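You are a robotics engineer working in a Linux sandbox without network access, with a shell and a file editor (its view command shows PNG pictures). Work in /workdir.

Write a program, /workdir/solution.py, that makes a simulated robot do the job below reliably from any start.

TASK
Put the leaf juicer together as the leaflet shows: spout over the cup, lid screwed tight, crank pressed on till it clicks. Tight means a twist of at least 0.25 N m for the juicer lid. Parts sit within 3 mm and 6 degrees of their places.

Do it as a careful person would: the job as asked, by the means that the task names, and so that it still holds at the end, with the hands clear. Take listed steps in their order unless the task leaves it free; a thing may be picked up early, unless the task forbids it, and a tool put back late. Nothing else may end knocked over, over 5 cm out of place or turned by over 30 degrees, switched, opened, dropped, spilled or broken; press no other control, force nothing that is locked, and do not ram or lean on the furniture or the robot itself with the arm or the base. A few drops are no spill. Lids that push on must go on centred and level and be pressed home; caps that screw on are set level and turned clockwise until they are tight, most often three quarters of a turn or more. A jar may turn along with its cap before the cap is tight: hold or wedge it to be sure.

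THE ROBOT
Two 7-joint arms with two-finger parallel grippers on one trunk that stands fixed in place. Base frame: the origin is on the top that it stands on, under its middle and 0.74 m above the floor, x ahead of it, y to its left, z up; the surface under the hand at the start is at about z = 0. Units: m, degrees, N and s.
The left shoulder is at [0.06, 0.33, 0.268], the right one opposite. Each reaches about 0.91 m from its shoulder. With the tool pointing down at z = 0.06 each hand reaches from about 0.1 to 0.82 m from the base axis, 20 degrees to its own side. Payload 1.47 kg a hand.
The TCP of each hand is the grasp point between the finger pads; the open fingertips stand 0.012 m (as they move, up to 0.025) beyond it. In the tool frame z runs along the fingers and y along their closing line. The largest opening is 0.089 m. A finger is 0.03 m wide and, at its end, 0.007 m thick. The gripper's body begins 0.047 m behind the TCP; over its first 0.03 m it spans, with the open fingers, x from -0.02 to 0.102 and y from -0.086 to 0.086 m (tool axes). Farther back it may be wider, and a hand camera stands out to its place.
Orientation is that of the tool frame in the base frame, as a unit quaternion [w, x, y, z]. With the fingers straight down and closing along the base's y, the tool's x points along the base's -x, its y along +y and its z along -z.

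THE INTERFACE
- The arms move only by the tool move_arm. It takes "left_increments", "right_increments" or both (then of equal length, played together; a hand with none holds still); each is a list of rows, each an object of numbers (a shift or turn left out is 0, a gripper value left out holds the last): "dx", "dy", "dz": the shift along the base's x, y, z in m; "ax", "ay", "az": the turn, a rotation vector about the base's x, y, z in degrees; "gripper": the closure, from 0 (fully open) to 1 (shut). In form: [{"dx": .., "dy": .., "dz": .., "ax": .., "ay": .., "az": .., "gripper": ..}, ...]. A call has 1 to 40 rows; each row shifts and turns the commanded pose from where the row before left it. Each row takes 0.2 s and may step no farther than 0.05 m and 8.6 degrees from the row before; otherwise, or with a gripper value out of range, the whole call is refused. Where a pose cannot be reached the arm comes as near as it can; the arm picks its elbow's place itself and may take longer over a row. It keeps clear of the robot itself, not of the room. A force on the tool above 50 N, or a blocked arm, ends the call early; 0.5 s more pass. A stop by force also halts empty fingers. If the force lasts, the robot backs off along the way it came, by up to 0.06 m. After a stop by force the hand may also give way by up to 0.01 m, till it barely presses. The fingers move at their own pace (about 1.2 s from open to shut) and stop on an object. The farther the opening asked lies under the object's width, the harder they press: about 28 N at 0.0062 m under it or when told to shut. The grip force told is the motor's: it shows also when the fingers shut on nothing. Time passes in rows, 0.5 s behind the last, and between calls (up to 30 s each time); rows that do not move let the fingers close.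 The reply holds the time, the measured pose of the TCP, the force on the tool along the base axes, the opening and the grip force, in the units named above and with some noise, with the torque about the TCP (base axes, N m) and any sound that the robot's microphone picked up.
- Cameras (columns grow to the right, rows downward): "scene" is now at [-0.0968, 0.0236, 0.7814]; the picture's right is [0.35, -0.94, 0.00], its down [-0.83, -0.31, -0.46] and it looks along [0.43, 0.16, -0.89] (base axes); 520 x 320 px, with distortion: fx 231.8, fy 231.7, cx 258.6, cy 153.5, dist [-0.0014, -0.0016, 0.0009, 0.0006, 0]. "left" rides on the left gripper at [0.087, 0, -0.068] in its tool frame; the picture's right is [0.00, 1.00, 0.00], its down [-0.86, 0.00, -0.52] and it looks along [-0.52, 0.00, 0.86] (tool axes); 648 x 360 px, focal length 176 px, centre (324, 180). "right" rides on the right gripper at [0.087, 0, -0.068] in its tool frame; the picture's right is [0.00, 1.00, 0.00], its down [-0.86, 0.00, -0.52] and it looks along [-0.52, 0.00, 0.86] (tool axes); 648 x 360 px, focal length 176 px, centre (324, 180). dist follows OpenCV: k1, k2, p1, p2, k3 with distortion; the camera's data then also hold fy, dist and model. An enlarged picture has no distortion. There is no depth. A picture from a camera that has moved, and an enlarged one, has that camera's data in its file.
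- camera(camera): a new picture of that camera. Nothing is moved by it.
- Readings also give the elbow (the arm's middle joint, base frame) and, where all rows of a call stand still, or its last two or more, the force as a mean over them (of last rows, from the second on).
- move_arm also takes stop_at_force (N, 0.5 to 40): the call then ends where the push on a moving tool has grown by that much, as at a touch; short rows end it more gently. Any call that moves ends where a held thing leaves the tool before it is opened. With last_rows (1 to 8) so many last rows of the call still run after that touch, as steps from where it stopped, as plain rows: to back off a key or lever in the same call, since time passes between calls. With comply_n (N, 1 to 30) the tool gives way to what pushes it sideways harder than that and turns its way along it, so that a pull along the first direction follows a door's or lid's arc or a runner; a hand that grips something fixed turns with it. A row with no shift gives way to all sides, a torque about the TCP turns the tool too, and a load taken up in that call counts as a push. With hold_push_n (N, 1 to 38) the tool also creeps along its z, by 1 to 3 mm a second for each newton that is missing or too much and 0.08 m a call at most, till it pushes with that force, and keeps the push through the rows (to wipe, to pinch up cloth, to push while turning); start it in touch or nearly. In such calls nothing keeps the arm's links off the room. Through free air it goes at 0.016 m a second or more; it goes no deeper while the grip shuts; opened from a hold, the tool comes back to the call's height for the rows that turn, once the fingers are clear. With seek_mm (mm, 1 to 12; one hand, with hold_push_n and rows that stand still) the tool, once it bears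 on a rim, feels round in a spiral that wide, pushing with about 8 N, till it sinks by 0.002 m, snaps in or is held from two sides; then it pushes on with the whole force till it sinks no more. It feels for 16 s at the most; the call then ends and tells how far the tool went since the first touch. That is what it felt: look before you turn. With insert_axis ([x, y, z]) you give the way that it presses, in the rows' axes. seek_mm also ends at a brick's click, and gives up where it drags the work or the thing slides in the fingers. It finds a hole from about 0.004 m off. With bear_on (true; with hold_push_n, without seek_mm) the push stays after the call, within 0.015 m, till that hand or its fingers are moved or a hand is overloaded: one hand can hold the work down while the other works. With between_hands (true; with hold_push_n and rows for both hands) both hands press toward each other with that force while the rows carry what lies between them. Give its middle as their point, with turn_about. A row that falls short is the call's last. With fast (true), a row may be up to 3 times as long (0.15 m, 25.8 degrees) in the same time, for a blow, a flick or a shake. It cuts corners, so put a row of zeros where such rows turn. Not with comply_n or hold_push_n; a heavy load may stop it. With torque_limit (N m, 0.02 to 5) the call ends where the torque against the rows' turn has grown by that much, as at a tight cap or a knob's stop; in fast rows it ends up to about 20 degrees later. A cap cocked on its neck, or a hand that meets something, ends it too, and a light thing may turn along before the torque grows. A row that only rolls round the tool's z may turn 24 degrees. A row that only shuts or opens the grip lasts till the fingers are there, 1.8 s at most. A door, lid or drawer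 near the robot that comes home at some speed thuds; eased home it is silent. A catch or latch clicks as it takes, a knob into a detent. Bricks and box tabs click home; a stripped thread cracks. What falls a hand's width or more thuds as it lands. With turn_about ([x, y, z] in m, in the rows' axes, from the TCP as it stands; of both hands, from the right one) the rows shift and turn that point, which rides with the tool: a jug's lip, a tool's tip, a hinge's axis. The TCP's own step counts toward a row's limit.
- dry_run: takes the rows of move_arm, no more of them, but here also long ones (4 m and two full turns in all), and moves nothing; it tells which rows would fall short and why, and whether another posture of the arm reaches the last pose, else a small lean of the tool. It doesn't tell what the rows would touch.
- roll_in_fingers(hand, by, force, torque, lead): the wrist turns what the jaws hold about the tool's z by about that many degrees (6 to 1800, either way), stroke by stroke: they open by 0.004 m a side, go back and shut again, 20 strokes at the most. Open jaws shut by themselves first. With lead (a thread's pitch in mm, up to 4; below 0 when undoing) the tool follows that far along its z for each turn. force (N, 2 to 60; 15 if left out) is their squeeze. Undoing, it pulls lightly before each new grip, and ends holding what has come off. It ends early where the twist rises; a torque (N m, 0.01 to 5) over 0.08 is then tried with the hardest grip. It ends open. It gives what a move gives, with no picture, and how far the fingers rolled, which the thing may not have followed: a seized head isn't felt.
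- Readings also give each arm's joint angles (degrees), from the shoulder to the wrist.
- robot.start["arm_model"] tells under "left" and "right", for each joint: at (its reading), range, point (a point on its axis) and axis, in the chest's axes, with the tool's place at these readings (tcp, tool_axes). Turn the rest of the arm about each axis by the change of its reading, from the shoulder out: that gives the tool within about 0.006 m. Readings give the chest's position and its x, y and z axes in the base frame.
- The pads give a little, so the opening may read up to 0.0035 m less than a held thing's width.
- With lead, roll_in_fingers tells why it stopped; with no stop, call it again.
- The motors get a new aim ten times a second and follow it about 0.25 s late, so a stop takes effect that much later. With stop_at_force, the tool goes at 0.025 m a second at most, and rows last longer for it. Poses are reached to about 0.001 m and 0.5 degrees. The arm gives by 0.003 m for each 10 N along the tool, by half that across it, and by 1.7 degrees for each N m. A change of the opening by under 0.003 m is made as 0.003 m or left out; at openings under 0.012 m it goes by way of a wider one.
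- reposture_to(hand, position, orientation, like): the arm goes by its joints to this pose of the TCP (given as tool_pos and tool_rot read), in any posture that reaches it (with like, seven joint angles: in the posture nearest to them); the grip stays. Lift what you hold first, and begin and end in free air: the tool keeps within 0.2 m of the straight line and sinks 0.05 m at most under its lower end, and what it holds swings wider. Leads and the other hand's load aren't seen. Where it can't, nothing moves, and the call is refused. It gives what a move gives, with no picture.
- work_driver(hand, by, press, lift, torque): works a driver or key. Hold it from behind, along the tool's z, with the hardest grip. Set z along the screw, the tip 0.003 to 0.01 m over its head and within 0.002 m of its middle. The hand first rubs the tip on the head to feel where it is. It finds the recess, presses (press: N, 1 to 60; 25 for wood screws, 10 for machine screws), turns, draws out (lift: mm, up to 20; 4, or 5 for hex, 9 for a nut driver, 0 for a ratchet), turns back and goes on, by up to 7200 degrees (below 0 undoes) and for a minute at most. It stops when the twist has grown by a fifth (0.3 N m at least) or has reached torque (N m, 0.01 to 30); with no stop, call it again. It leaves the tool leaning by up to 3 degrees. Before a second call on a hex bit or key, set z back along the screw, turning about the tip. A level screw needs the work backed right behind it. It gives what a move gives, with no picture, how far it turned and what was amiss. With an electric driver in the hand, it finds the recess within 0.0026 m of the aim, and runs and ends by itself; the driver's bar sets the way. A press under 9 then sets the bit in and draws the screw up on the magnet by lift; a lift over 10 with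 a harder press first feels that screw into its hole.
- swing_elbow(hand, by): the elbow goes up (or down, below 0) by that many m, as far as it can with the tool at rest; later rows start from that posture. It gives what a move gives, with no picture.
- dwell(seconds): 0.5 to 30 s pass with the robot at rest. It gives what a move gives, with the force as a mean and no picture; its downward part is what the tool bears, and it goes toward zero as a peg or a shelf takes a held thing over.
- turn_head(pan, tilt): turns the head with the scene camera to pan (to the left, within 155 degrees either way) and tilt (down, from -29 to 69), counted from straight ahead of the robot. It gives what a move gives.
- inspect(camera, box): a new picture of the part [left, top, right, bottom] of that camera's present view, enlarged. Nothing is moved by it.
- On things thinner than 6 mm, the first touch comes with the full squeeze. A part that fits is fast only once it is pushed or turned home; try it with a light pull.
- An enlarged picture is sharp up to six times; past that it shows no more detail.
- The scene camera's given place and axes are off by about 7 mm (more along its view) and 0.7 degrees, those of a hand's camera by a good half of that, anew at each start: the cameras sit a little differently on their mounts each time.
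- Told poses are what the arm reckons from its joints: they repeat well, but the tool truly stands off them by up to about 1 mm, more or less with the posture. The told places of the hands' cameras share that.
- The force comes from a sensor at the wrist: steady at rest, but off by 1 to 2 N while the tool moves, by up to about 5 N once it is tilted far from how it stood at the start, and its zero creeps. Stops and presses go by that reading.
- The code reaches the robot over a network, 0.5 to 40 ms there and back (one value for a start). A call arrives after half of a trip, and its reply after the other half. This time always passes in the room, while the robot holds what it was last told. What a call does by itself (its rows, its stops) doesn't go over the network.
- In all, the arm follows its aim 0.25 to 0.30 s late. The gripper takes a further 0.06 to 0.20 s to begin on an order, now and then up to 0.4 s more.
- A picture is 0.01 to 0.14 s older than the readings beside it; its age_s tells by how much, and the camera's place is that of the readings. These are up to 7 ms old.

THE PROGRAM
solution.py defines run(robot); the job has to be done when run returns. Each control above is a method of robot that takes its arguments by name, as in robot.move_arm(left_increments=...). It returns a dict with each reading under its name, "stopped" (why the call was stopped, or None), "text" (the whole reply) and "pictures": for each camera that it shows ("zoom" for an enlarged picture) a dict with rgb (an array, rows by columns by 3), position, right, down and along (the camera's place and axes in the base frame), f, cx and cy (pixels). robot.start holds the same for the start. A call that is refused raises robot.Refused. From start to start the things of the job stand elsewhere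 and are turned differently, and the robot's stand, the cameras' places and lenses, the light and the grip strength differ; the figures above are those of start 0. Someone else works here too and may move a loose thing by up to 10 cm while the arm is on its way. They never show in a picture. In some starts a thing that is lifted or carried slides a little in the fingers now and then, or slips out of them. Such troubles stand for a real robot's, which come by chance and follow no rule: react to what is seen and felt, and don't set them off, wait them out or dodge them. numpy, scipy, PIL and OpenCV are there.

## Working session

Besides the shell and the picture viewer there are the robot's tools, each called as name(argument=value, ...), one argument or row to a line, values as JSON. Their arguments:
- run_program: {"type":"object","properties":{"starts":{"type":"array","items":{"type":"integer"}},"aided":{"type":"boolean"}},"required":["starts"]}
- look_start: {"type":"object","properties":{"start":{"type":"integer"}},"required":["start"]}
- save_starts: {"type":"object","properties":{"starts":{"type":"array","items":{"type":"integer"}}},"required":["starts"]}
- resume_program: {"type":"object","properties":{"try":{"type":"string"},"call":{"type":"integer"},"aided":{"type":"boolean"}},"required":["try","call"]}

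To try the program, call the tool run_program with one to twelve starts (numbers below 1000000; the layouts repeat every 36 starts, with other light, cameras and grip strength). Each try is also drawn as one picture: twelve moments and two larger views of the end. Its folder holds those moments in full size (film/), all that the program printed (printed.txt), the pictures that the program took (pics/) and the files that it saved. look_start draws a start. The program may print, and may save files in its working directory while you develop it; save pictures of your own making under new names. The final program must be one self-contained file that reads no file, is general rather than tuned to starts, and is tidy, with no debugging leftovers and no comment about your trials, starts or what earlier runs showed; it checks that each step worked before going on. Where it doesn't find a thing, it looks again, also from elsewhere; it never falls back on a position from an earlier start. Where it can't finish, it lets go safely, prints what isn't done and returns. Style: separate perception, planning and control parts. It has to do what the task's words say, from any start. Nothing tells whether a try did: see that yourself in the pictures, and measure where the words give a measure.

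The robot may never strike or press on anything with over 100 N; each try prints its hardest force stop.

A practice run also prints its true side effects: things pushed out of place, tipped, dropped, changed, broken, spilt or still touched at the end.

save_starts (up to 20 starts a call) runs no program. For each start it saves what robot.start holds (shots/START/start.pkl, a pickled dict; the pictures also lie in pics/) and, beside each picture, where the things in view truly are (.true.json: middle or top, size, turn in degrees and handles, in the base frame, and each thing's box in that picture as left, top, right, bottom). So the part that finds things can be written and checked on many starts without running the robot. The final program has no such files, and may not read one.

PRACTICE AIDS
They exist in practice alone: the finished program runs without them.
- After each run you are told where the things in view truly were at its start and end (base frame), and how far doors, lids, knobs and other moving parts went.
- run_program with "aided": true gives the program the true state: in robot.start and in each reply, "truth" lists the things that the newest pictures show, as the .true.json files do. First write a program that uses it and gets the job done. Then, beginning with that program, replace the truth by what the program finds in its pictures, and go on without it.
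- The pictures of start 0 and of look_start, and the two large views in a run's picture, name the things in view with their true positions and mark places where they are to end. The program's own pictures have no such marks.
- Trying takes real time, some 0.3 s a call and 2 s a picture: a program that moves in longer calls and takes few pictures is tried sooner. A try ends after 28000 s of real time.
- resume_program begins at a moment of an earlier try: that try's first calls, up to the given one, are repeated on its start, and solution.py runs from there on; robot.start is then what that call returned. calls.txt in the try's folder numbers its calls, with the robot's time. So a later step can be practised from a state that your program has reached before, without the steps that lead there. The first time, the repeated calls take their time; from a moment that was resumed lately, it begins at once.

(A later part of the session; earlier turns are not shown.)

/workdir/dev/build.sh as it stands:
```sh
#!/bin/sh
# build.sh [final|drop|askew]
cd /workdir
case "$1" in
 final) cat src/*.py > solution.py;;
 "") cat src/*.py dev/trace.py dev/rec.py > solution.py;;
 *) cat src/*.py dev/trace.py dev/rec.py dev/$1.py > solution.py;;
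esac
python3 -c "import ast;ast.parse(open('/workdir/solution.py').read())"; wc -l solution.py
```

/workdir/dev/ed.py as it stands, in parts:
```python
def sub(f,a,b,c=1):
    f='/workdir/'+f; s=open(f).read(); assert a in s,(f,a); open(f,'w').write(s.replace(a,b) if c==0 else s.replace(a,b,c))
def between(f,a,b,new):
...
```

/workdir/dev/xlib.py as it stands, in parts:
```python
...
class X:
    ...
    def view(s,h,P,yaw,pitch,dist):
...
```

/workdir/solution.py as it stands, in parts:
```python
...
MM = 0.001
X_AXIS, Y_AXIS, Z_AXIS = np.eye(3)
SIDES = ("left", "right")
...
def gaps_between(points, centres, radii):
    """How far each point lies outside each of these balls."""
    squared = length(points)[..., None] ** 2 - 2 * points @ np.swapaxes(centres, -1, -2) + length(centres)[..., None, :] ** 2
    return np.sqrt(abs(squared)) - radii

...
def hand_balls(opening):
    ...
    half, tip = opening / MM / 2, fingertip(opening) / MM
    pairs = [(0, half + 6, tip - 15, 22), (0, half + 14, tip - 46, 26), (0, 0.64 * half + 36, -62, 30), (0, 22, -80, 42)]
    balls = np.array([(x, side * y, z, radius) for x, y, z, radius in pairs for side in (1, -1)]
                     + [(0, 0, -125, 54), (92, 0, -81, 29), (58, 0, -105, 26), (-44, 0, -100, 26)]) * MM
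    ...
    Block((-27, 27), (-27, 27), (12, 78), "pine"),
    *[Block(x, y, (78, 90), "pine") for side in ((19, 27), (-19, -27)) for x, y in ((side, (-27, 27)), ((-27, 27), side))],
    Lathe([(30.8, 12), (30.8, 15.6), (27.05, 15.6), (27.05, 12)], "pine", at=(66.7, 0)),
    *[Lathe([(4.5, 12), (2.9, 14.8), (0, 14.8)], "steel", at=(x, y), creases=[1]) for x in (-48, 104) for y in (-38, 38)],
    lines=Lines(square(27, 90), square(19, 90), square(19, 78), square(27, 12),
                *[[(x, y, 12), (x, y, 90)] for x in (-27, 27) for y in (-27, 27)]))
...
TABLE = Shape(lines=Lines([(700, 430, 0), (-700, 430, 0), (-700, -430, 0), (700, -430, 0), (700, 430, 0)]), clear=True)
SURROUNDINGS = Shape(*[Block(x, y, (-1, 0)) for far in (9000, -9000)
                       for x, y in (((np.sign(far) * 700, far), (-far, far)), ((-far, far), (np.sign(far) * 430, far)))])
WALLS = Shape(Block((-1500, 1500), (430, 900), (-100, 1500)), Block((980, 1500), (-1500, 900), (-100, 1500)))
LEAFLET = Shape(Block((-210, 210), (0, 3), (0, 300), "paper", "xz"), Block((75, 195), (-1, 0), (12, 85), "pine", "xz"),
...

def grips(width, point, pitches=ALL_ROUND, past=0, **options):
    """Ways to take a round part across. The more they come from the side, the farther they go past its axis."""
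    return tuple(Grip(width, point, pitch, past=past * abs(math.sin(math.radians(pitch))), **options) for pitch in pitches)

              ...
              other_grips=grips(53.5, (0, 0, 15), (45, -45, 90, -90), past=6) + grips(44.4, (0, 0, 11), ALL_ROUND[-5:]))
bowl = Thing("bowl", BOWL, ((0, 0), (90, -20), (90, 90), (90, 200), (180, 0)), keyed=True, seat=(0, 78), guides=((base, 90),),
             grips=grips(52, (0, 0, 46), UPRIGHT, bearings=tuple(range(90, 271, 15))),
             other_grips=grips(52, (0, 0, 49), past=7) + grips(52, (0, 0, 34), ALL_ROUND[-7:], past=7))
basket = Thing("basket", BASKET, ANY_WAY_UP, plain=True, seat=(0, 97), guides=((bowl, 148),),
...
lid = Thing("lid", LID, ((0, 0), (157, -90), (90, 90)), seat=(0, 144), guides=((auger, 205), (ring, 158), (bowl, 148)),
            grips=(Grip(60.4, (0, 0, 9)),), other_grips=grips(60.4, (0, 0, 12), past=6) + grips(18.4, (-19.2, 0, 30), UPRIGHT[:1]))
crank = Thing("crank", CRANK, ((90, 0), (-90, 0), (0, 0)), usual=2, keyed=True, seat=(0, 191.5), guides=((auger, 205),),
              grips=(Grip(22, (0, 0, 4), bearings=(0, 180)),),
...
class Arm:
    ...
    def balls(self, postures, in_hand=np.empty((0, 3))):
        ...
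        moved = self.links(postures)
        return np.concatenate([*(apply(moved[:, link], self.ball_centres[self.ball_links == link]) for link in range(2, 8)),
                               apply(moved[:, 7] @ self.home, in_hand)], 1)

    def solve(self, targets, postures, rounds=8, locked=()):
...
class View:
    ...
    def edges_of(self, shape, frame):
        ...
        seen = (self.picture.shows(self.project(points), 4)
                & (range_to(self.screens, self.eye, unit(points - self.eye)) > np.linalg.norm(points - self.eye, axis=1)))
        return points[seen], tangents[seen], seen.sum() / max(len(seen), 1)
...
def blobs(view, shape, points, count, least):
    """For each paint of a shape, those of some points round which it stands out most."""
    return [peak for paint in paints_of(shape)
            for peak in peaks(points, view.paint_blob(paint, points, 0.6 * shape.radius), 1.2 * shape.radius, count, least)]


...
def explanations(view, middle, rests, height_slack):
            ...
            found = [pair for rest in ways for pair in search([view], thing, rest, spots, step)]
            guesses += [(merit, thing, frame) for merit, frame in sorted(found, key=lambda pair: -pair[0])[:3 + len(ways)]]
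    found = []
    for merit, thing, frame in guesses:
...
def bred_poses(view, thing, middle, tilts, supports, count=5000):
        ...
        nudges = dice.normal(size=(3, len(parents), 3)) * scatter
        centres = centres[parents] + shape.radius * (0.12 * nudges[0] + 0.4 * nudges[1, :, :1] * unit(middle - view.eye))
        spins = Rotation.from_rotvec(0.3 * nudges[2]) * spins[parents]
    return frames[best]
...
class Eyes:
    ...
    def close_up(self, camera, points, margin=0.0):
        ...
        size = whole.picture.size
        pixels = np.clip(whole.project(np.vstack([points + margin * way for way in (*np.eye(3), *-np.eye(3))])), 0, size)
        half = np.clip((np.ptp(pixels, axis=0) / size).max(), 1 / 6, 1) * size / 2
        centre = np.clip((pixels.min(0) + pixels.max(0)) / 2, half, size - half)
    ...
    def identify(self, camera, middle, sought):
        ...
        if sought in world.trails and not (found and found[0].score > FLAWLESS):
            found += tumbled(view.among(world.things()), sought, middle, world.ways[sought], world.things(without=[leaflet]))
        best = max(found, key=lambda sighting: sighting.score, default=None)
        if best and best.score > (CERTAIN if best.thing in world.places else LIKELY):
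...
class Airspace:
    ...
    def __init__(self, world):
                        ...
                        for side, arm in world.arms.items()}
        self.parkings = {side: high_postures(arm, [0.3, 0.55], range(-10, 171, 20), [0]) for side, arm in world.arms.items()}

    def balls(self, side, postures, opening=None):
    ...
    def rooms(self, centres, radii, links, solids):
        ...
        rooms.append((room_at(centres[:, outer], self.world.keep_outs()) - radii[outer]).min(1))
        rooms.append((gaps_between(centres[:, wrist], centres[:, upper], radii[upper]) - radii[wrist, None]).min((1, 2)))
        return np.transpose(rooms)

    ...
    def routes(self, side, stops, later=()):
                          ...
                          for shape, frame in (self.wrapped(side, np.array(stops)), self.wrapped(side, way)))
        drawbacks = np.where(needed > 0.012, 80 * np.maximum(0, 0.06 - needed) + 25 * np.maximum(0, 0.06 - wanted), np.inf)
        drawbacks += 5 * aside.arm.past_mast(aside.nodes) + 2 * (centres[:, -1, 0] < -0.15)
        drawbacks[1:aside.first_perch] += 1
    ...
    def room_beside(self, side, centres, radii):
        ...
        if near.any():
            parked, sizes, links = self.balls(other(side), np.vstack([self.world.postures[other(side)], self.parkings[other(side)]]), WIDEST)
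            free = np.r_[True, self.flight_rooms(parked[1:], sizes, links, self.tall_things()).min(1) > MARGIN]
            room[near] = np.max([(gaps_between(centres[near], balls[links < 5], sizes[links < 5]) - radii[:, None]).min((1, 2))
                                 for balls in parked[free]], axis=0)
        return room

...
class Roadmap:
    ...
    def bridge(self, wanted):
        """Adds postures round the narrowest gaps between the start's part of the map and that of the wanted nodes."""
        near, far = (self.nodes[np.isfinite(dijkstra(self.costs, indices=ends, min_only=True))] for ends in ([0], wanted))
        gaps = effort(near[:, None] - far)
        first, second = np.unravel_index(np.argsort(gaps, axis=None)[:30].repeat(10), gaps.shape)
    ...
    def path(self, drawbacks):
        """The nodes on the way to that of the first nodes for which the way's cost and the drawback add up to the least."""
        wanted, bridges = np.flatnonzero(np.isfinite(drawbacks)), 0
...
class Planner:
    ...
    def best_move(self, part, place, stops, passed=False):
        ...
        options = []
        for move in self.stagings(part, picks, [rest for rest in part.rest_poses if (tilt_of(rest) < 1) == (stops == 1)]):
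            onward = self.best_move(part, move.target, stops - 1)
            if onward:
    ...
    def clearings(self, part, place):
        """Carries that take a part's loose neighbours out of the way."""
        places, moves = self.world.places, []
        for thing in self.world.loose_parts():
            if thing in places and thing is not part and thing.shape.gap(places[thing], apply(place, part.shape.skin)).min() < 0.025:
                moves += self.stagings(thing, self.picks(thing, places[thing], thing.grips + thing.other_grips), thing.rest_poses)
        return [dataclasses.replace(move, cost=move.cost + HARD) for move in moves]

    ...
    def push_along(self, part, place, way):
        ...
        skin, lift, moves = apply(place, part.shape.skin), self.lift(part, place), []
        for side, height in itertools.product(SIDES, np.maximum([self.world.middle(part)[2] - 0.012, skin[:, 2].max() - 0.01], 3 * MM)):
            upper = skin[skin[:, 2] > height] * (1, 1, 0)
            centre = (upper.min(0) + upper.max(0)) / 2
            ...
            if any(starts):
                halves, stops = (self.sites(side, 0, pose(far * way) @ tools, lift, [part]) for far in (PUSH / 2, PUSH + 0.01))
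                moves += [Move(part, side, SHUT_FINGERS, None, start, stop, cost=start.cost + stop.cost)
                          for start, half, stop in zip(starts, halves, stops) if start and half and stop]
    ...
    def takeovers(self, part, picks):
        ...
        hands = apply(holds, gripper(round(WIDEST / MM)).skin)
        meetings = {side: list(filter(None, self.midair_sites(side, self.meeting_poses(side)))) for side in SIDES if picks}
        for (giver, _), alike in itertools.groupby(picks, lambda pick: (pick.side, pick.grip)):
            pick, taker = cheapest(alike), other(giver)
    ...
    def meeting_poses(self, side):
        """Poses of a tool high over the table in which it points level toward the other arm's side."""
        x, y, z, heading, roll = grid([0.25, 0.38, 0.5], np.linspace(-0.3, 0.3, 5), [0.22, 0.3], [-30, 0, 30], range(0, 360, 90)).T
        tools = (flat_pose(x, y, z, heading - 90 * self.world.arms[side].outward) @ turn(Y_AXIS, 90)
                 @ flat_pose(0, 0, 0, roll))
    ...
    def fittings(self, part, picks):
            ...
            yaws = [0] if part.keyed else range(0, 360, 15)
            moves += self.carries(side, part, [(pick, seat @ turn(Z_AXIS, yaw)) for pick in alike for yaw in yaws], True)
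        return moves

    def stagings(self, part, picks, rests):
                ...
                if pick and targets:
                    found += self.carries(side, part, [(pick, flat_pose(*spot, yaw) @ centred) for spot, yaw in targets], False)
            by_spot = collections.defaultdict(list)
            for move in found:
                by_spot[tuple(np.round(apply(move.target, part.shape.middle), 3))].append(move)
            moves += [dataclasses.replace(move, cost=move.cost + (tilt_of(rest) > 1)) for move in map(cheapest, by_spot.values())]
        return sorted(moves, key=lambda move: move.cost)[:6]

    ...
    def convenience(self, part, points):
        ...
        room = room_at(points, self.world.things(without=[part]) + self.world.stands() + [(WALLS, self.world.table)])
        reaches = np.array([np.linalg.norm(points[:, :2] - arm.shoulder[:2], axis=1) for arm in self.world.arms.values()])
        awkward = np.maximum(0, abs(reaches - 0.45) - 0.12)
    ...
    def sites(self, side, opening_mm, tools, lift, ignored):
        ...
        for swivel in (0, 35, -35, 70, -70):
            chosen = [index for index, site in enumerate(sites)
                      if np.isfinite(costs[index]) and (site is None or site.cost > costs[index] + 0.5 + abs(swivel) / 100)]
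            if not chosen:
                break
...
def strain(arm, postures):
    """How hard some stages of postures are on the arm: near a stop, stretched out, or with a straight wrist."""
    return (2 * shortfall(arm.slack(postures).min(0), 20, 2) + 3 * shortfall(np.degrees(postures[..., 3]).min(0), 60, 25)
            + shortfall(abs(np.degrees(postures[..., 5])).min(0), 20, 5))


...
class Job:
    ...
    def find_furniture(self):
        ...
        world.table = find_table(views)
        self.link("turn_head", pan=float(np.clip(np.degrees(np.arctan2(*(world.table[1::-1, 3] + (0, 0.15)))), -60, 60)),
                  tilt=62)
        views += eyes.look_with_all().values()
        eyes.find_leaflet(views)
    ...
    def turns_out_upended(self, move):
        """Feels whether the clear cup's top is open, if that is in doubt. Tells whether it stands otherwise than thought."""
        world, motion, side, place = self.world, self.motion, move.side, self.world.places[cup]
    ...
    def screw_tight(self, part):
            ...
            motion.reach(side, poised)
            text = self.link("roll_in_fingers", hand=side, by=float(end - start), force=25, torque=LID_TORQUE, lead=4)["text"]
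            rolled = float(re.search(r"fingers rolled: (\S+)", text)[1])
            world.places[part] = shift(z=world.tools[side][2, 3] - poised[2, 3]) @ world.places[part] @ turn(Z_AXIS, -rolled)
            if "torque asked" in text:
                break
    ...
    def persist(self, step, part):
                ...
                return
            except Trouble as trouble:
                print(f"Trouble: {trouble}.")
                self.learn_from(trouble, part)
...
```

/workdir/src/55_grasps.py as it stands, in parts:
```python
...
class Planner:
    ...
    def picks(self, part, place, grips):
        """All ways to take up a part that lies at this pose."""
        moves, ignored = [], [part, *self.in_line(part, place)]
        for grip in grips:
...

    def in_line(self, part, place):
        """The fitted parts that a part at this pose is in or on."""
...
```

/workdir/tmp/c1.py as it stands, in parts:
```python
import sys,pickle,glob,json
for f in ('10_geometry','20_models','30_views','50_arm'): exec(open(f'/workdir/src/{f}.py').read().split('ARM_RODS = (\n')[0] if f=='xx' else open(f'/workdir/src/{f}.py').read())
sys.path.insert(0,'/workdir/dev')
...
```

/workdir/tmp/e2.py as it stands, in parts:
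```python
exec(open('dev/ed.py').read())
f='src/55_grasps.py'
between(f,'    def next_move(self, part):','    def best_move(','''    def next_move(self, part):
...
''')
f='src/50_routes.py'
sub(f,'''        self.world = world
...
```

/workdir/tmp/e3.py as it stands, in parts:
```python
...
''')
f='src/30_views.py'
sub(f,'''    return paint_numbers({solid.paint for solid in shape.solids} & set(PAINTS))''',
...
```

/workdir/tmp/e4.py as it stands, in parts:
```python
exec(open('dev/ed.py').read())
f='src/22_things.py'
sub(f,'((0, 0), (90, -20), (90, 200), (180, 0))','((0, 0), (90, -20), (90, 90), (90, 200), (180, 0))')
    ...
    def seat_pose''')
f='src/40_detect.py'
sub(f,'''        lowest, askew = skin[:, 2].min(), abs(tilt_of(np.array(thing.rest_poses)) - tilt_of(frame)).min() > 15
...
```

```bash
cd /workdir; cat > tmp/e.py <<'E'
exec(open('dev/ed.py').read())
def S(f,a,b): sub('src/'+f+'.py',a,b)
S('10_geometry','''    squared = length(points)[..., None] ** 2 - 2 * points @ np.swapaxes(centres, -1, -2) + length(centres)[..., None, :] ** 2
''','''    squared = (length(points)[..., None] ** 2 - 2 * points @ np.swapaxes(centres, -1, -2)
               + length(centres)[..., None, :] ** 2)
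''')
S('20_models','''(0, half + 14, tip - 46, 26), (0, 0.64''','''(0, half + 14, tip - 46, 26),
             (0, 0.64''')
S('20_models','''"pine") for side in ((19, 27)''','''"pine")
      for side in ((19, 27)''')
S('20_models','''creases=[1]) for x in (-48''','''creases=[1])
      for x in (-48''')
S('22_things','''SURROUNDINGS = Shape(*[Block(x, y, (-1, 0)) for far in (9000, -9000)
                       for x, y in (((np.sign(far) * 700, far), (-far, far)), ((-far, far), (np.sign(far) * 430, far)))])
''','''SURROUNDINGS = Shape(*[Block((side * 700, side * 9000), (-9000, 9000), (-1, 0)) for side in (1, -1)],
                     *[Block((-9000, 9000), (side * 430, side * 9000), (-1, 0)) for side in (1, -1)])
''')
S('22_things','''**options) for pitch in pitches)''','''**options)
                 for pitch in pitches)''')
S('22_things','''(180, 0)), keyed=True, seat=(0, 78), guides=((base, 90),),
''','''(180, 0)), keyed=True,
             seat=(0, 78), guides=((base, 90),),
''')
S('22_things','''(0, 0, 9)),), other_grips''','''(0, 0, 9)),),
            other_grips''')
S('25_arm','''        return np.concatenate([*(apply(moved[:, link], self.ball_centres[self.ball_links == link]) for link in range(2, 8)),
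                               apply(moved[:, 7] @ self.home, in_hand)], 1)
''','''        in_arm = [apply(moved[:, link], self.ball_centres[self.ball_links == link]) for link in range(2, 8)]
        return np.concatenate([*in_arm, apply(moved[:, 7] @ self.home, in_hand)], 1)
''')
S('30_views','''> np.linalg.norm(points - self.eye, axis=1)))''','''> length(points - self.eye)))''')
S('40_detect','''    return [peak for paint in paints_of(shape)
            for peak in peaks(points, view.paint_blob(paint, points, 0.6 * shape.radius), 1.2 * shape.radius, count, least)]
''','''    merits = [view.paint_blob(paint, points, 0.6 * shape.radius) for paint in paints_of(shape)]
    return [peak for merit in merits for peak in peaks(points, merit, 1.2 * shape.radius, count, least)]
''')
S('40_detect','''            guesses += [(merit, thing, frame) for merit, frame in sorted(found, key=lambda pair: -pair[0])[:3 + len(ways)]]
''','''            found.sort(key=lambda pair: -pair[0])
            guesses += [(merit, thing, frame) for merit, frame in found[:3 + len(ways)]]
''')
S('40_detect','''        centres = centres[parents] + shape.radius * (0.12 * nudges[0] + 0.4 * nudges[1, :, :1] * unit(middle - view.eye))
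''','''        deeper = nudges[1, :, :1] * unit(middle - view.eye)
        centres = centres[parents] + shape.radius * (0.12 * nudges[0] + 0.4 * deeper)
''')
S('45_eyes','''        pixels = np.clip(whole.project(np.vstack([points + margin * way for way in (*np.eye(3), *-np.eye(3))])), 0, size)
''','''        spread = np.vstack([points + margin * way for way in (*np.eye(3), *-np.eye(3))])
        pixels = np.clip(whole.project(spread), 0, size)
''')
S('45_eyes','''            found += tumbled(view.among(world.things()), sought, middle, world.ways[sought], world.things(without=[leaflet]))
''','''            supports = world.things(without=[leaflet])
            found += tumbled(view.among(world.things()), sought, middle, world.ways[sought], supports)
''')
S('50_routes','''range(-10, 171, 20), [0]) for side''','''range(-10, 171, 20), [0])
                         for side''')
S('50_routes','''        rooms.append((gaps_between(centres[:, wrist], centres[:, upper], radii[upper]) - radii[wrist, None]).min((1, 2)))
''','''        folded = gaps_between(centres[:, wrist], centres[:, upper], radii[upper])
        rooms.append((folded - radii[wrist, None]).min((1, 2)))
''')
S('50_routes','''        drawbacks = np.where(needed > 0.012, 80 * np.maximum(0, 0.06 - needed) + 25 * np.maximum(0, 0.06 - wanted), np.inf)
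''','''        drawbacks = 80 * np.maximum(0, 0.06 - needed) + 25 * np.maximum(0, 0.06 - wanted)
        drawbacks[needed <= 0.012] = np.inf
''')
S('50_routes','''            parked, sizes, links = self.balls(other(side), np.vstack([self.world.postures[other(side)], self.parkings[other(side)]]), WIDEST)
''','''            postures = np.vstack([self.world.postures[other(side)], self.parkings[other(side)]])
            parked, sizes, links = self.balls(other(side), postures, WIDEST)
''')
S('50_routes','''            room[near] = np.max([(gaps_between(centres[near], balls[links < 5], sizes[links < 5]) - radii[:, None]).min((1, 2))
                                 for balls in parked[free]], axis=0)
''','''            gaps = (gaps_between(centres[near], balls[links < 5], sizes[links < 5]) for balls in parked[free])
            room[near] = np.max([(gap - radii[:, None]).min((1, 2)) for gap in gaps], axis=0)
''')
S('50_routes','''min_only=True))] for ends in''','''min_only=True))]
                     for ends in''')
S('50_routes','''"""The nodes on the way to that of the first nodes for which the way's cost and the drawback add up to the least."""''',
  '''"""The nodes on the way to the best of the first nodes, by the way's cost and that node's drawback."""''')
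S('55_grasps','''        for move in self.stagings(part, picks, [rest for rest in part.rest_poses if (tilt_of(rest) < 1) == (stops == 1)]):
''','''        rests = [rest for rest in part.rest_poses if (tilt_of(rest) < 1) == (stops == 1)]
        for move in self.stagings(part, picks, rests):
''')
S('55_grasps','''        places, moves = self.world.places, []
''','''        places, skin, moves = self.world.places, apply(place, part.shape.skin), []
''')
S('55_grasps','''thing.shape.gap(places[thing], apply(place, part.shape.skin)).min() < 0.025:
                moves += self.stagings(thing, self.picks(thing, places[thing], thing.grips + thing.other_grips), thing.rest_poses)
''','''thing.shape.gap(places[thing], skin).min() < 0.025:
                picks = self.picks(thing, places[thing], thing.grips + thing.other_grips)
                moves += self.stagings(thing, picks, thing.rest_poses)
''')
S('55_grasps','''        for side, height in itertools.product(SIDES, np.maximum([self.world.middle(part)[2] - 0.012, skin[:, 2].max() - 0.01], 3 * MM)):
''','''        heights = np.maximum([self.world.middle(part)[2] - 0.012, skin[:, 2].max() - 0.01], 3 * MM)
        for side, height in itertools.product(SIDES, heights):
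''')
S('55_grasps','''lift, [part]) for far in''','''lift, [part])
                                 for far in''')
S('55_grasps','''self.meeting_poses(side)))) for side in SIDES if picks}''','''self.meeting_poses(side))))
                    for side in SIDES if picks}''')
S('55_grasps','''[0.22, 0.3], [-30, 0, 30]''','''[0.22, 0.3],
                                      [-30, 0, 30]''')
S('55_grasps','''            moves += self.carries(side, part, [(pick, seat @ turn(Z_AXIS, yaw)) for pick in alike for yaw in yaws], True)
''','''            pairs = [(pick, seat @ turn(Z_AXIS, yaw)) for pick in alike for yaw in yaws]
            moves += self.carries(side, part, pairs, seats=True)
''')
S('55_grasps','''                    found += self.carries(side, part, [(pick, flat_pose(*spot, yaw) @ centred) for spot, yaw in targets], False)
''','''                    pairs = [(pick, flat_pose(*spot, yaw) @ centred) for spot, yaw in targets]
                    found += self.carries(side, part, pairs, seats=False)
''')
S('55_grasps','''(tilt_of(rest) > 1)) for move in map''','''(tilt_of(rest) > 1))
                      for move in map''')
S('55_grasps','''np.array([np.linalg.norm(points[:, :2] - arm.shoulder[:2], axis=1) for arm''','''np.array([length(points[:, :2] - arm.shoulder[:2]) for arm''')
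S('55_grasps','''            chosen = [index for index, site in enumerate(sites)
                      if np.isfinite(costs[index]) and (site is None or site.cost > costs[index] + 0.5 + abs(swivel) / 100)]
''','''            chosen = [index for index, site in enumerate(sites)
                      if (site.cost if site else np.inf) > costs[index] + 0.5 + abs(swivel) / 100]
''')
S('55_grasps','''    return (2 * shortfall(arm.slack(postures).min(0), 20, 2) + 3 * shortfall(np.degrees(postures[..., 3]).min(0), 60, 25)
''','''    return (2 * shortfall(arm.slack(postures).min(0), 20, 2)
            + 3 * shortfall(np.degrees(postures[..., 3]).min(0), 60, 25)
''')
S('70_job','''        self.link("turn_head", pan=float(np.clip(np.degrees(np.arctan2(*(world.table[1::-1, 3] + (0, 0.15)))), -60, 60)),
                  tilt=62)
''','''        bearing = np.degrees(np.arctan2(world.table[1, 3], world.table[0, 3] + 0.15))
        self.link("turn_head", pan=float(np.clip(bearing, -60, 60)), tilt=62)
''')
S('70_job','''"""Feels whether the clear cup's top is open, if that is in doubt. Tells whether it stands otherwise than thought."""''',
 '''"""Feels whether the clear cup's top is open, if that is in doubt. Tells whether its pose was wrong."""''')
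S('70_job','''            text = self.link("roll_in_fingers", hand=side, by=float(end - start), force=25, torque=LID_TORQUE, lead=4)["text"]
''','''            text = self.link("roll_in_fingers", hand=side, by=float(end - start), force=25, torque=LID_TORQUE,
                             lead=4)["text"]
''')
S('70_job','''            world.places[part] = shift(z=world.tools[side][2, 3] - poised[2, 3]) @ world.places[part] @ turn(Z_AXIS, -rolled)
''','''            sunk = poised[2, 3] - world.tools[side][2, 3]
            world.places[part] = shift(z=-sunk) @ world.places[part] @ turn(Z_AXIS, -rolled)
''')
S('70_job','''    except Trouble as trouble:
        print(f"Giving up''','''    except Exception as trouble:   # whatever it is, the hands still have to let go
        print(f"Giving up''')
E
python3 tmp/e.py; awk 'length>120 {print FILENAME":"FNR": "$0}' src/*.py; dev/build.sh final; python3 - <<'E'
import ast,re,collections
s=open('/workdir/solution.py').read(); t=ast.parse(s)
names=[n.name for n in ast.walk(t) if isinstance(n,(ast.FunctionDef,ast.ClassDef))]+[x.id for n in t.body if isinstance(n,ast.Assign) for tt in n.targets for x in ast.walk(tt) if isinstance(x,ast.Name)]
print([n for n in set(names) if len(re.findall(r'\b'+n+r'\b',s))<2])
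for f in ast.walk(t):
    if isinstance(f,ast.FunctionDef):
        st=collections.Counter(x.id for x in ast.walk(f) if isinstance(x,ast.Name) and isinstance(x.ctx,ast.Load))
        un={x.id for x in ast.walk(f) if isinstance(x,ast.Name) and isinstance(x.ctx,ast.Store) and not st[x.id] and x.id!='_'}|{a.arg for a in f.args.args if not st[a.arg] and a.arg!='self'}
        if un: print(f.name,un)
E
```

```text
2715 solution.py
['__call__']
skin {'spacing'}
edges {'eye'}
skin {'spacing'}
in_line {'part'}
```

```bash
cd /workdir; grep -n "in_line" src/*.py dev/*.py | cut -c1-200; sed -i 's/in_line(part, /in_line(/; s/def in_line(self, part, place)/def in_line(self, place)/' src/*.py; grep -n "in_line" src/*.py | cut -c1-200; dev/build.sh final; cat > tmp/plan_head.txt < /dev/null; head -30 tmp/plan.py | cut -c1-200; timeout 500 python3 tmp/plan.py "[0,5,13]" 2>&1 | cut -c1-250 | tail -20
```

```text
src/55_grasps.py:120:        moves, ignored = [], [part, *self.in_line(part, place)]
src/55_grasps.py:237:        sites = self.sites(side, grip.leaving, tools, lift, [part, *self.in_line(part, pairs[0][1])])
src/55_grasps.py:256:    def in_line(self, part, place):
src/70_job.py:132:            if looks < MOST_LOOKS and not self.planner.in_line(part, world.places[part]):
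src/55_grasps.py:120:        moves, ignored = [], [part, *self.in_line(place)]
src/55_grasps.py:237:        sites = self.sites(side, grip.leaving, tools, lift, [part, *self.in_line(pairs[0][1])])
src/55_grasps.py:256:    def in_line(self, place):
src/70_job.py:132:            if looks < MOST_LOOKS and not self.planner.in_line(world.places[part]):
2715 solution.py
exec(open('/workdir/dev/lib.py').read())
rooms=pickle.load(open('tmp/rooms.pkl','rb'))
def world_for(s):
    st,tr=shot(s); w=World(st); F,LF,B=rooms.get(s+36,rooms[s])
    if s==0: LF=None; B=rooms[0][2]
    if s in (18,30,34): return None
    if s==5: B=rooms[5][2]; LF=rooms[5][1]
    w.table=F; w.places[leaflet]=truepose(tr['juicer leaflet']) if 'juicer leaflet' in tr else LF; w.places[base]=B
    for n,t in tr.items():
        if 'leaflet' not in n: w.places[NAMES[n]]=truepose(t)
    return w
def simulate(s,verbose=False):
    w=world_for(s)
    if w is None: return
    A=Airspace(w); P=Planner(w,A); log=[]; t0=time.time()
    class L:
        def __call__(self,c,hand=None,like=None,**k):
            w.postures[hand]=np.radians(like); w.tools[hand]=w.arms[hand].tools(w.postures[hand][None])[0]; legs.append(hand[0]); return {'stopped':None}
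    M=Motion(L(),w,A); M.check_loads=lambda:None
    for part in PARTS:
        if part not in w.places: log.append(part.name+'?'); w.places[part]=w.places[base]@part.seat_pose; w.fitted.append(part); continue
        for k in range(8):
            legs=[]
            try:
                m=P.next_move(part); w.openings[m.side]=WIDEST
                try: M.travel(m.side,m.pick.postures,m.drop.postures)
                except NoWay: P.spoilt.append((m.side,m.pick.tool)); log.append('noway'); continue
                w.loads[m.side]=(part,inverse(m.hold)); del w.places[part]; w.openings[m.side]=m.grip.width*MM
                M.travel(m.side,m.drop.postures); del w.loads[m.side]; w.places[part]=m.target
                log.append(f"{part.name[:3]}{'' if m.seats else '*%d'%m.grip.pitch}:{''.join(legs)} {m.pick.cost:.1f}/{m.drop.cost:.1f}")
0 6s cup:lrllll 0.0/0.0 | sie:lllllllll 0.0/0.0 | bow:lrrrrr 0.0/0.0 | bas:rllllllllll 1.1/0.4 | sea:lrrr 0.0/0.0 | aug:rlllll 0.1/0.0 | lid:lllllllll 0.0/0.0 | cra*65:rrrrrr 0.4/1.1 | cra:rlllll 0.0/0.0
Traceback (most recent call last):
  File "/workdir/tmp/plan.py", line 37, in <module>
    for s in eval(sys.argv[1]): simulate(s)
                                ~~~~~~~~^^^
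  File "/workdir/tmp/plan.py", line 28, in simulate
    w.loads[m.side]=(part,inverse(m.hold)); del w.places[part]; w.openings[m.side]=m.grip.width*MM
                          ~~~~~~~^^^^^^^^
  File "/workdir/src/10_geometry.py", line 62, in inverse
    return pose(-frame[:3, :3].T @ frame[:3, 3], frame[:3, :3].T)
                 ~~~~~^^^^^^^^
TypeError: 'NoneType' object is not subscriptable
```

run_program(
  starts=[62,63,64,65,66,67,68,69],
)

```text
start 62: the program ran to its end; ended at 660 s after 467 calls; force stops 0; side effects: none; picture: runs/034_start62/film.png
truly, at the start (base frame, m): juice cup middle [0.449, 0.346, 0.026], turned -7.0 degrees; foam sieve middle [0.059, 0.137, 0.012], turned 107.0 degrees; spouted bowl middle [0.458, 0.633, 0.035], turned 68.0 degrees; strainer basket middle [0.54, 0.574, 0.031], turned -174.0 degrees; seal ring middle [0.428, 0.455, 0.005], turned 113.0 degrees; juicer auger middle [0.51, 0.175, 0.053], turned 68.0 degrees; juicer lid middle [0.194, 0.301, 0.022], turned -120.0 degrees; juicer crank middle [0.206, 0.097, 0.011], turned -6.0 degrees; juicer leaflet middle [0.599, 0.009, 0.133], turned -136.0 degrees
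truly, at the end (base frame, m): juice cup middle [0.28, 0.228, 0.038], turned -51.0 degrees; foam sieve middle [0.28, 0.228, 0.062], turned -28.0 degrees; spouted bowl middle [0.317, 0.263, 0.113], turned -135.0 degrees; juicer auger middle [0.328, 0.273, 0.152], turned 69.0 degrees; juicer lid middle [0.328, 0.274, 0.157], turned -159.0 degrees; juicer crank middle [0.303, 0.249, 0.211], turned -135.0 degrees
The juicer is put together.

start 63: the program ran to its end; ended at 617 s after 427 calls; force stops 0; side effects: none; picture: runs/034_start63/film.png
truly, at the start (base frame, m): juice cup middle [0.119, -0.211, 0.026], turned -173.0 degrees; foam sieve middle [0.259, -0.511, 0.012], turned 41.0 degrees; spouted bowl middle [0.307, 0.165, 0.035], turned 109.0 degrees; strainer basket middle [0.142, 0.182, 0.031], turned -19.0 degrees; seal ring middle [0.117, -0.028, 0.005], turned -15.0 degrees; juicer auger middle [0.365, -0.186, 0.053], turned 19.0 degrees; juicer lid middle [0.281, -0.382, 0.022], turned 159.0 degrees; juicer crank middle [0.387, -0.562, 0.011], turned -179.0 degrees; juicer leaflet middle [0.631, -0.216, 0.133], turned -79.0 degrees
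truly, at the end (base frame, m): juice cup middle [0.238, -0.241, 0.038], turned 67.0 degrees; foam sieve middle [0.237, -0.241, 0.062], turned 115.0 degrees; spouted bowl middle [0.239, -0.191, 0.113], turned -90.0 degrees; strainer basket middle [0.239, -0.174, 0.127], turned -65.0 degrees; seal ring middle [0.238, -0.174, 0.153], turned 44.0 degrees; juicer auger middle [0.239, -0.175, 0.152], turned 35.0 degrees; juicer lid middle [0.238, -0.175, 0.157], turned -159.0 degrees; juicer crank middle [0.239, -0.208, 0.211], turned -90.0 degrees
The juicer is put together.

start 64: the program ran to its end; ended at 700 s after 496 calls; force stops 0; side effects: none; picture: runs/034_start64/film.png
truly, at the start (base frame, m): juice cup middle [0.272, 0.07, 0.026], turned -31.0 degrees; foam sieve middle [0.252, -0.191, 0.012], turned 63.0 degrees; spouted bowl middle [0.196, 0.274, 0.035], turned 58.0 degrees; strainer basket middle [0.288, 0.429, 0.031], turned -42.0 degrees; seal ring middle [0.146, 0.135, 0.005], turned -177.0 degrees; juicer auger middle [0.091, -0.08, 0.053], turned -73.0 degrees; juicer lid middle [0.226, -0.432, 0.022], turned 90.0 degrees; juicer crank middle [0.213, -0.342, 0.011], turned 35.0 degrees; juicer leaflet middle [0.512, -0.157, 0.133], turned -104.0 degrees
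truly, at the end (base frame, m): juice cup middle [0.188, -0.091, 0.038], turned 44.0 degrees; foam sieve middle [0.188, -0.091, 0.062], turned 63.0 degrees; spouted bowl middle [0.189, -0.041, 0.113], turned -90.0 degrees; strainer basket middle [0.189, -0.024, 0.127], turned -133.0 degrees; seal ring middle [0.188, -0.025, 0.153], turned 178.0 degrees; juicer auger middle [0.189, -0.025, 0.152], turned -87.0 degrees; juicer lid middle [0.189, -0.025, 0.157], turned 19.0 degrees; juicer crank middle [0.189, -0.059, 0.211], turned -89.0 degrees; juicer leaflet middle [0.512, -0.157, 0.133], turned -104.0 degrees
The juicer is put together.

start 65: the program ran to its end; ended at 611 s after 424 calls; force stops 0; side effects: none; picture: runs/034_start65/film.png
truly, at the start (base frame, m): juice cup middle [0.137, 0.033, 0.026], turned -6.0 degrees; foam sieve middle [0.202, 0.317, 0.012], turned -76.0 degrees; spouted bowl middle [0.455, 0.463, 0.035], turned -38.0 degrees; strainer basket middle [0.538, 0.415, 0.031], turned -61.0 degrees; seal ring middle [0.523, 0.252, 0.005], turned 143.0 degrees; juicer auger middle [0.708, 0.591, 0.053], turned -126.0 degrees; juicer lid middle [0.345, 0.107, 0.022], turned -65.0 degrees; juicer crank middle [0.446, 0.201, 0.011], turned 110.0 degrees; juicer leaflet middle [0.592, 0.081, 0.133], turned -127.0 degrees
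truly, at the end (base frame, m): juice cup middle [0.28, 0.227, 0.038], turned -6.0 degrees; foam sieve middle [0.28, 0.227, 0.062], turned -151.0 degrees; spouted bowl middle [0.317, 0.263, 0.113], turned -135.0 degrees; juicer auger middle [0.328, 0.273, 0.152], turned 69.0 degrees; juicer lid middle [0.328, 0.274, 0.157], turned -56.0 degrees; juicer crank middle [0.304, 0.249, 0.211], turned -135.0 degrees; juicer leaflet middle [0.592, 0.081, 0.133], turned -127.0 degrees
The juicer is put together.

start 66: the program ran to its end; ended at 659 s after 480 calls; force stops 0; side effects: none; picture: runs/034_start66/film.png
truly, at the start (base frame, m): juice cup middle [0.297, 0.12, 0.026], turned -16.0 degrees; foam sieve middle [0.087, 0.134, 0.012], turned -136.0 degrees; spouted bowl middle [0.038, 0.541, 0.035], turned 126.0 degrees; strainer basket middle [0.36, 0.609, 0.031], turned -109.0 degrees; seal ring middle [0.095, 0.708, 0.005], turned 110.0 degrees; juicer auger middle [0.378, 0.507, 0.053], turned -18.0 degrees; juicer lid middle [0.093, -0.066, 0.022], turned -91.0 degrees; juicer crank middle [0.385, 0.401, 0.011], turned 36.0 degrees; juicer leaflet middle [0.59, 0.269, 0.133], turned -86.0 degrees
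truly, at the end (base frame, m): juice cup middle [0.238, 0.258, 0.038], turned -120.0 degrees; foam sieve middle [0.238, 0.259, 0.062], turned 164.0 degrees; spouted bowl middle [0.238, 0.309, 0.113], turned -89.0 degrees; juicer auger middle [0.239, 0.324, 0.152], turned -76.0 degrees; juicer lid middle [0.238, 0.325, 0.157], turned -24.0 degrees; juicer crank middle [0.239, 0.291, 0.211], turned -90.0 degrees; juicer leaflet middle [0.59, 0.269, 0.133], turned -86.0 degrees
Trouble: the seal ring isn't under the hand.
The juicer is put together.

start 67: the program ran to its end; ended at 629 s after 443 calls; force stops 0; side effects: none; picture: runs/034_start67/film.png
truly, at the start (base frame, m): juice cup middle [0.222, -0.13, 0.026], turned 0.0 degrees; foam sieve middle [0.362, 0.056, 0.012], turned 130.0 degrees; spouted bowl middle [0.434, -0.114, 0.035], turned 43.0 degrees; strainer basket middle [0.71, -0.464, 0.031], turned 145.0 degrees; seal ring middle [0.575, -0.236, 0.005], turned -24.0 degrees; juicer auger middle [0.515, -0.597, 0.053], turned -118.0 degrees; juicer lid middle [0.381, -0.047, 0.022], turned -12.0 degrees; juicer crank middle [0.054, -0.173, 0.011], turned 30.0 degrees; juicer leaflet middle [0.232, -0.574, 0.133], turned 122.0 degrees
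truly, at the end (base frame, m): juice cup middle [0.368, -0.21, 0.038], turned 165.0 degrees; foam sieve middle [0.368, -0.211, 0.062], turned 115.0 degrees; spouted bowl middle [0.404, -0.246, 0.113], turned 136.0 degrees; juicer auger middle [0.415, -0.256, 0.152], turned -72.0 degrees; juicer lid middle [0.415, -0.257, 0.157], turned -53.0 degrees; juicer crank middle [0.392, -0.232, 0.211], turned 135.0 degrees
Trouble: the crank slipped out of the fingers.
The juicer is put together.

start 68: the program ran to its end; ended at 612 s after 422 calls; force stops 0; side effects: none; picture: runs/034_start68/film.png
truly, at the start (base frame, m): juice cup middle [0.109, -0.001, 0.026], turned -2.0 degrees; foam sieve middle [0.224, -0.132, 0.012], turned -165.0 degrees; spouted bowl middle [0.177, 0.203, 0.035], turned -47.0 degrees; strainer basket middle [0.315, 0.208, 0.031], turned 171.0 degrees; seal ring middle [0.39, 0.06, 0.005], turned -96.0 degrees; juicer auger middle [0.208, 0.48, 0.053], turned -153.0 degrees; juicer lid middle [0.242, -0.221, 0.022], turned -175.0 degrees; juicer crank middle [0.379, -0.212, 0.011], turned -96.0 degrees; juicer leaflet middle [0.57, 0.118, 0.133], turned -97.0 degrees
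truly, at the end (base frame, m): juice cup middle [0.238, 0.009, 0.038], turned -72.0 degrees; foam sieve middle [0.238, 0.009, 0.062], turned -45.0 degrees; spouted bowl middle [0.238, 0.058, 0.113], turned -90.0 degrees; juicer auger middle [0.239, 0.073, 0.152], turned -107.0 degrees; juicer lid middle [0.238, 0.074, 0.157], turned -177.0 degrees; juicer crank middle [0.239, 0.041, 0.211], turned -90.0 degrees; juicer leaflet middle [0.57, 0.118, 0.133], turned -97.0 degrees
The juicer is put together.

start 69: the program ran to its end; ended at 659 s after 447 calls; force stops 0; side effects: none; picture: runs/034_start69/film.png
truly, at the start (base frame, m): juice cup middle [0.284, 0.402, 0.026], turned 98.0 degrees; foam sieve middle [0.233, 0.051, 0.012], turned -92.0 degrees; spouted bowl middle [0.615, 0.374, 0.035], turned -33.0 degrees; strainer basket middle [0.562, 0.469, 0.031], turned 146.0 degrees; seal ring middle [0.554, 0.267, 0.005], turned -85.0 degrees; juicer auger middle [0.509, 0.36, 0.053], turned 110.0 degrees; juicer lid middle [0.166, 0.191, 0.022], turned -158.0 degrees; juicer crank middle [0.071, 0.067, 0.011], turned 141.0 degrees; juicer leaflet middle [0.577, 0.029, 0.133], turned -143.0 degrees
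truly, at the end (base frame, m): juice cup middle [0.281, 0.227, 0.038], turned -6.0 degrees; foam sieve middle [0.282, 0.227, 0.062], turned -61.0 degrees; spouted bowl middle [0.316, 0.262, 0.113], turned -135.0 degrees; juicer auger middle [0.328, 0.272, 0.152], turned 90.0 degrees; juicer lid middle [0.328, 0.273, 0.157], turned -179.0 degrees; juicer crank middle [0.304, 0.248, 0.211], turned -135.0 degrees; juicer leaflet middle [0.577, 0.029, 0.133], turned -143.0 degrees
Trouble: the cup isn't under the hand.
The juicer is put together.
```

View /workdir/runs/034_start67/film.png

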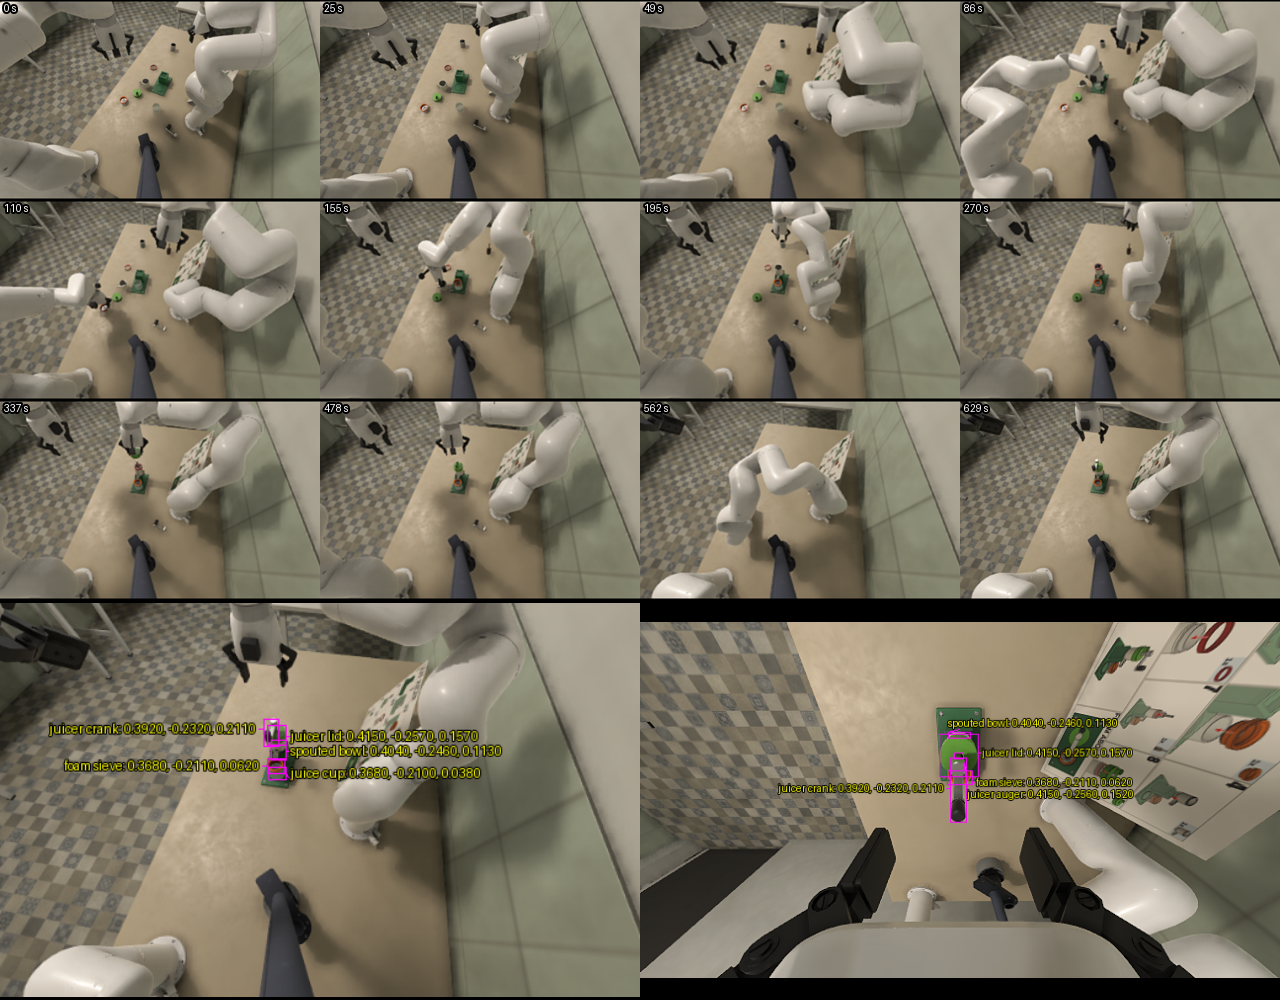

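```bash
cd /workdir; cp solution.py backup/solution_034.py; ls runs/034_start67 runs/034_start67/film; tail -12 runs/034_start67/calls.txt | cut -c1-250; grep -h -i "roll_in" runs/034_start6*/calls.txt | cut -c1-200 | head -30
```

```text
runs/034_start67:
calls.txt
film
film.png
pics
printed.txt
solution.py

runs/034_start67/film:
00_0s.png
01_25s.png
02_49s.png
03_86s.png
04_110s.png
05_155s.png
06_195s.png
07_270s.png
08_337s.png
09_478s.png
10_562s.png
11_629s.png
432 610.6 s dwell
433 610.6 s inspect
434 612.6 s reposture_to
435 614.5 s move_arm
436 615.6 s move_arm
437 619.3 s move_arm
438 622.8 s move_arm
439 624.5 s move_arm
440 626.5 s move_arm
441 627.5 s dwell
442 627.5 s inspect
443 629.3 s move_arm
352 429.1 s roll_in_fingers
355 442.5 s roll_in_fingers
358 455.9 s roll_in_fingers
361 469.0 s roll_in_fingers
364 482.1 s roll_in_fingers
367 495.8 s roll_in_fingers
370 514.4 s roll_in_fingers
317 409.9 s roll_in_fingers
320 423.5 s roll_in_fingers
323 436.9 s roll_in_fingers
326 450.4 s roll_in_fingers
329 463.8 s roll_in_fingers
332 477.5 s roll_in_fingers
335 495.8 s roll_in_fingers
396 498.9 s roll_in_fingers
399 512.1 s roll_in_fingers
402 525.7 s roll_in_fingers
405 539.2 s roll_in_fingers
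408 552.8 s roll_in_fingers
411 565.8 s roll_in_fingers
414 584.2 s roll_in_fingers
318 400.8 s roll_in_fingers
321 414.5 s roll_in_fingers
324 428.1 s roll_in_fingers
327 441.7 s roll_in_fingers
330 455.4 s roll_in_fingers
333 469.0 s roll_in_fingers
336 487.4 s roll_in_fingers
363 444.6 s roll_in_fingers
366 458.0 s roll_in_fingers
```

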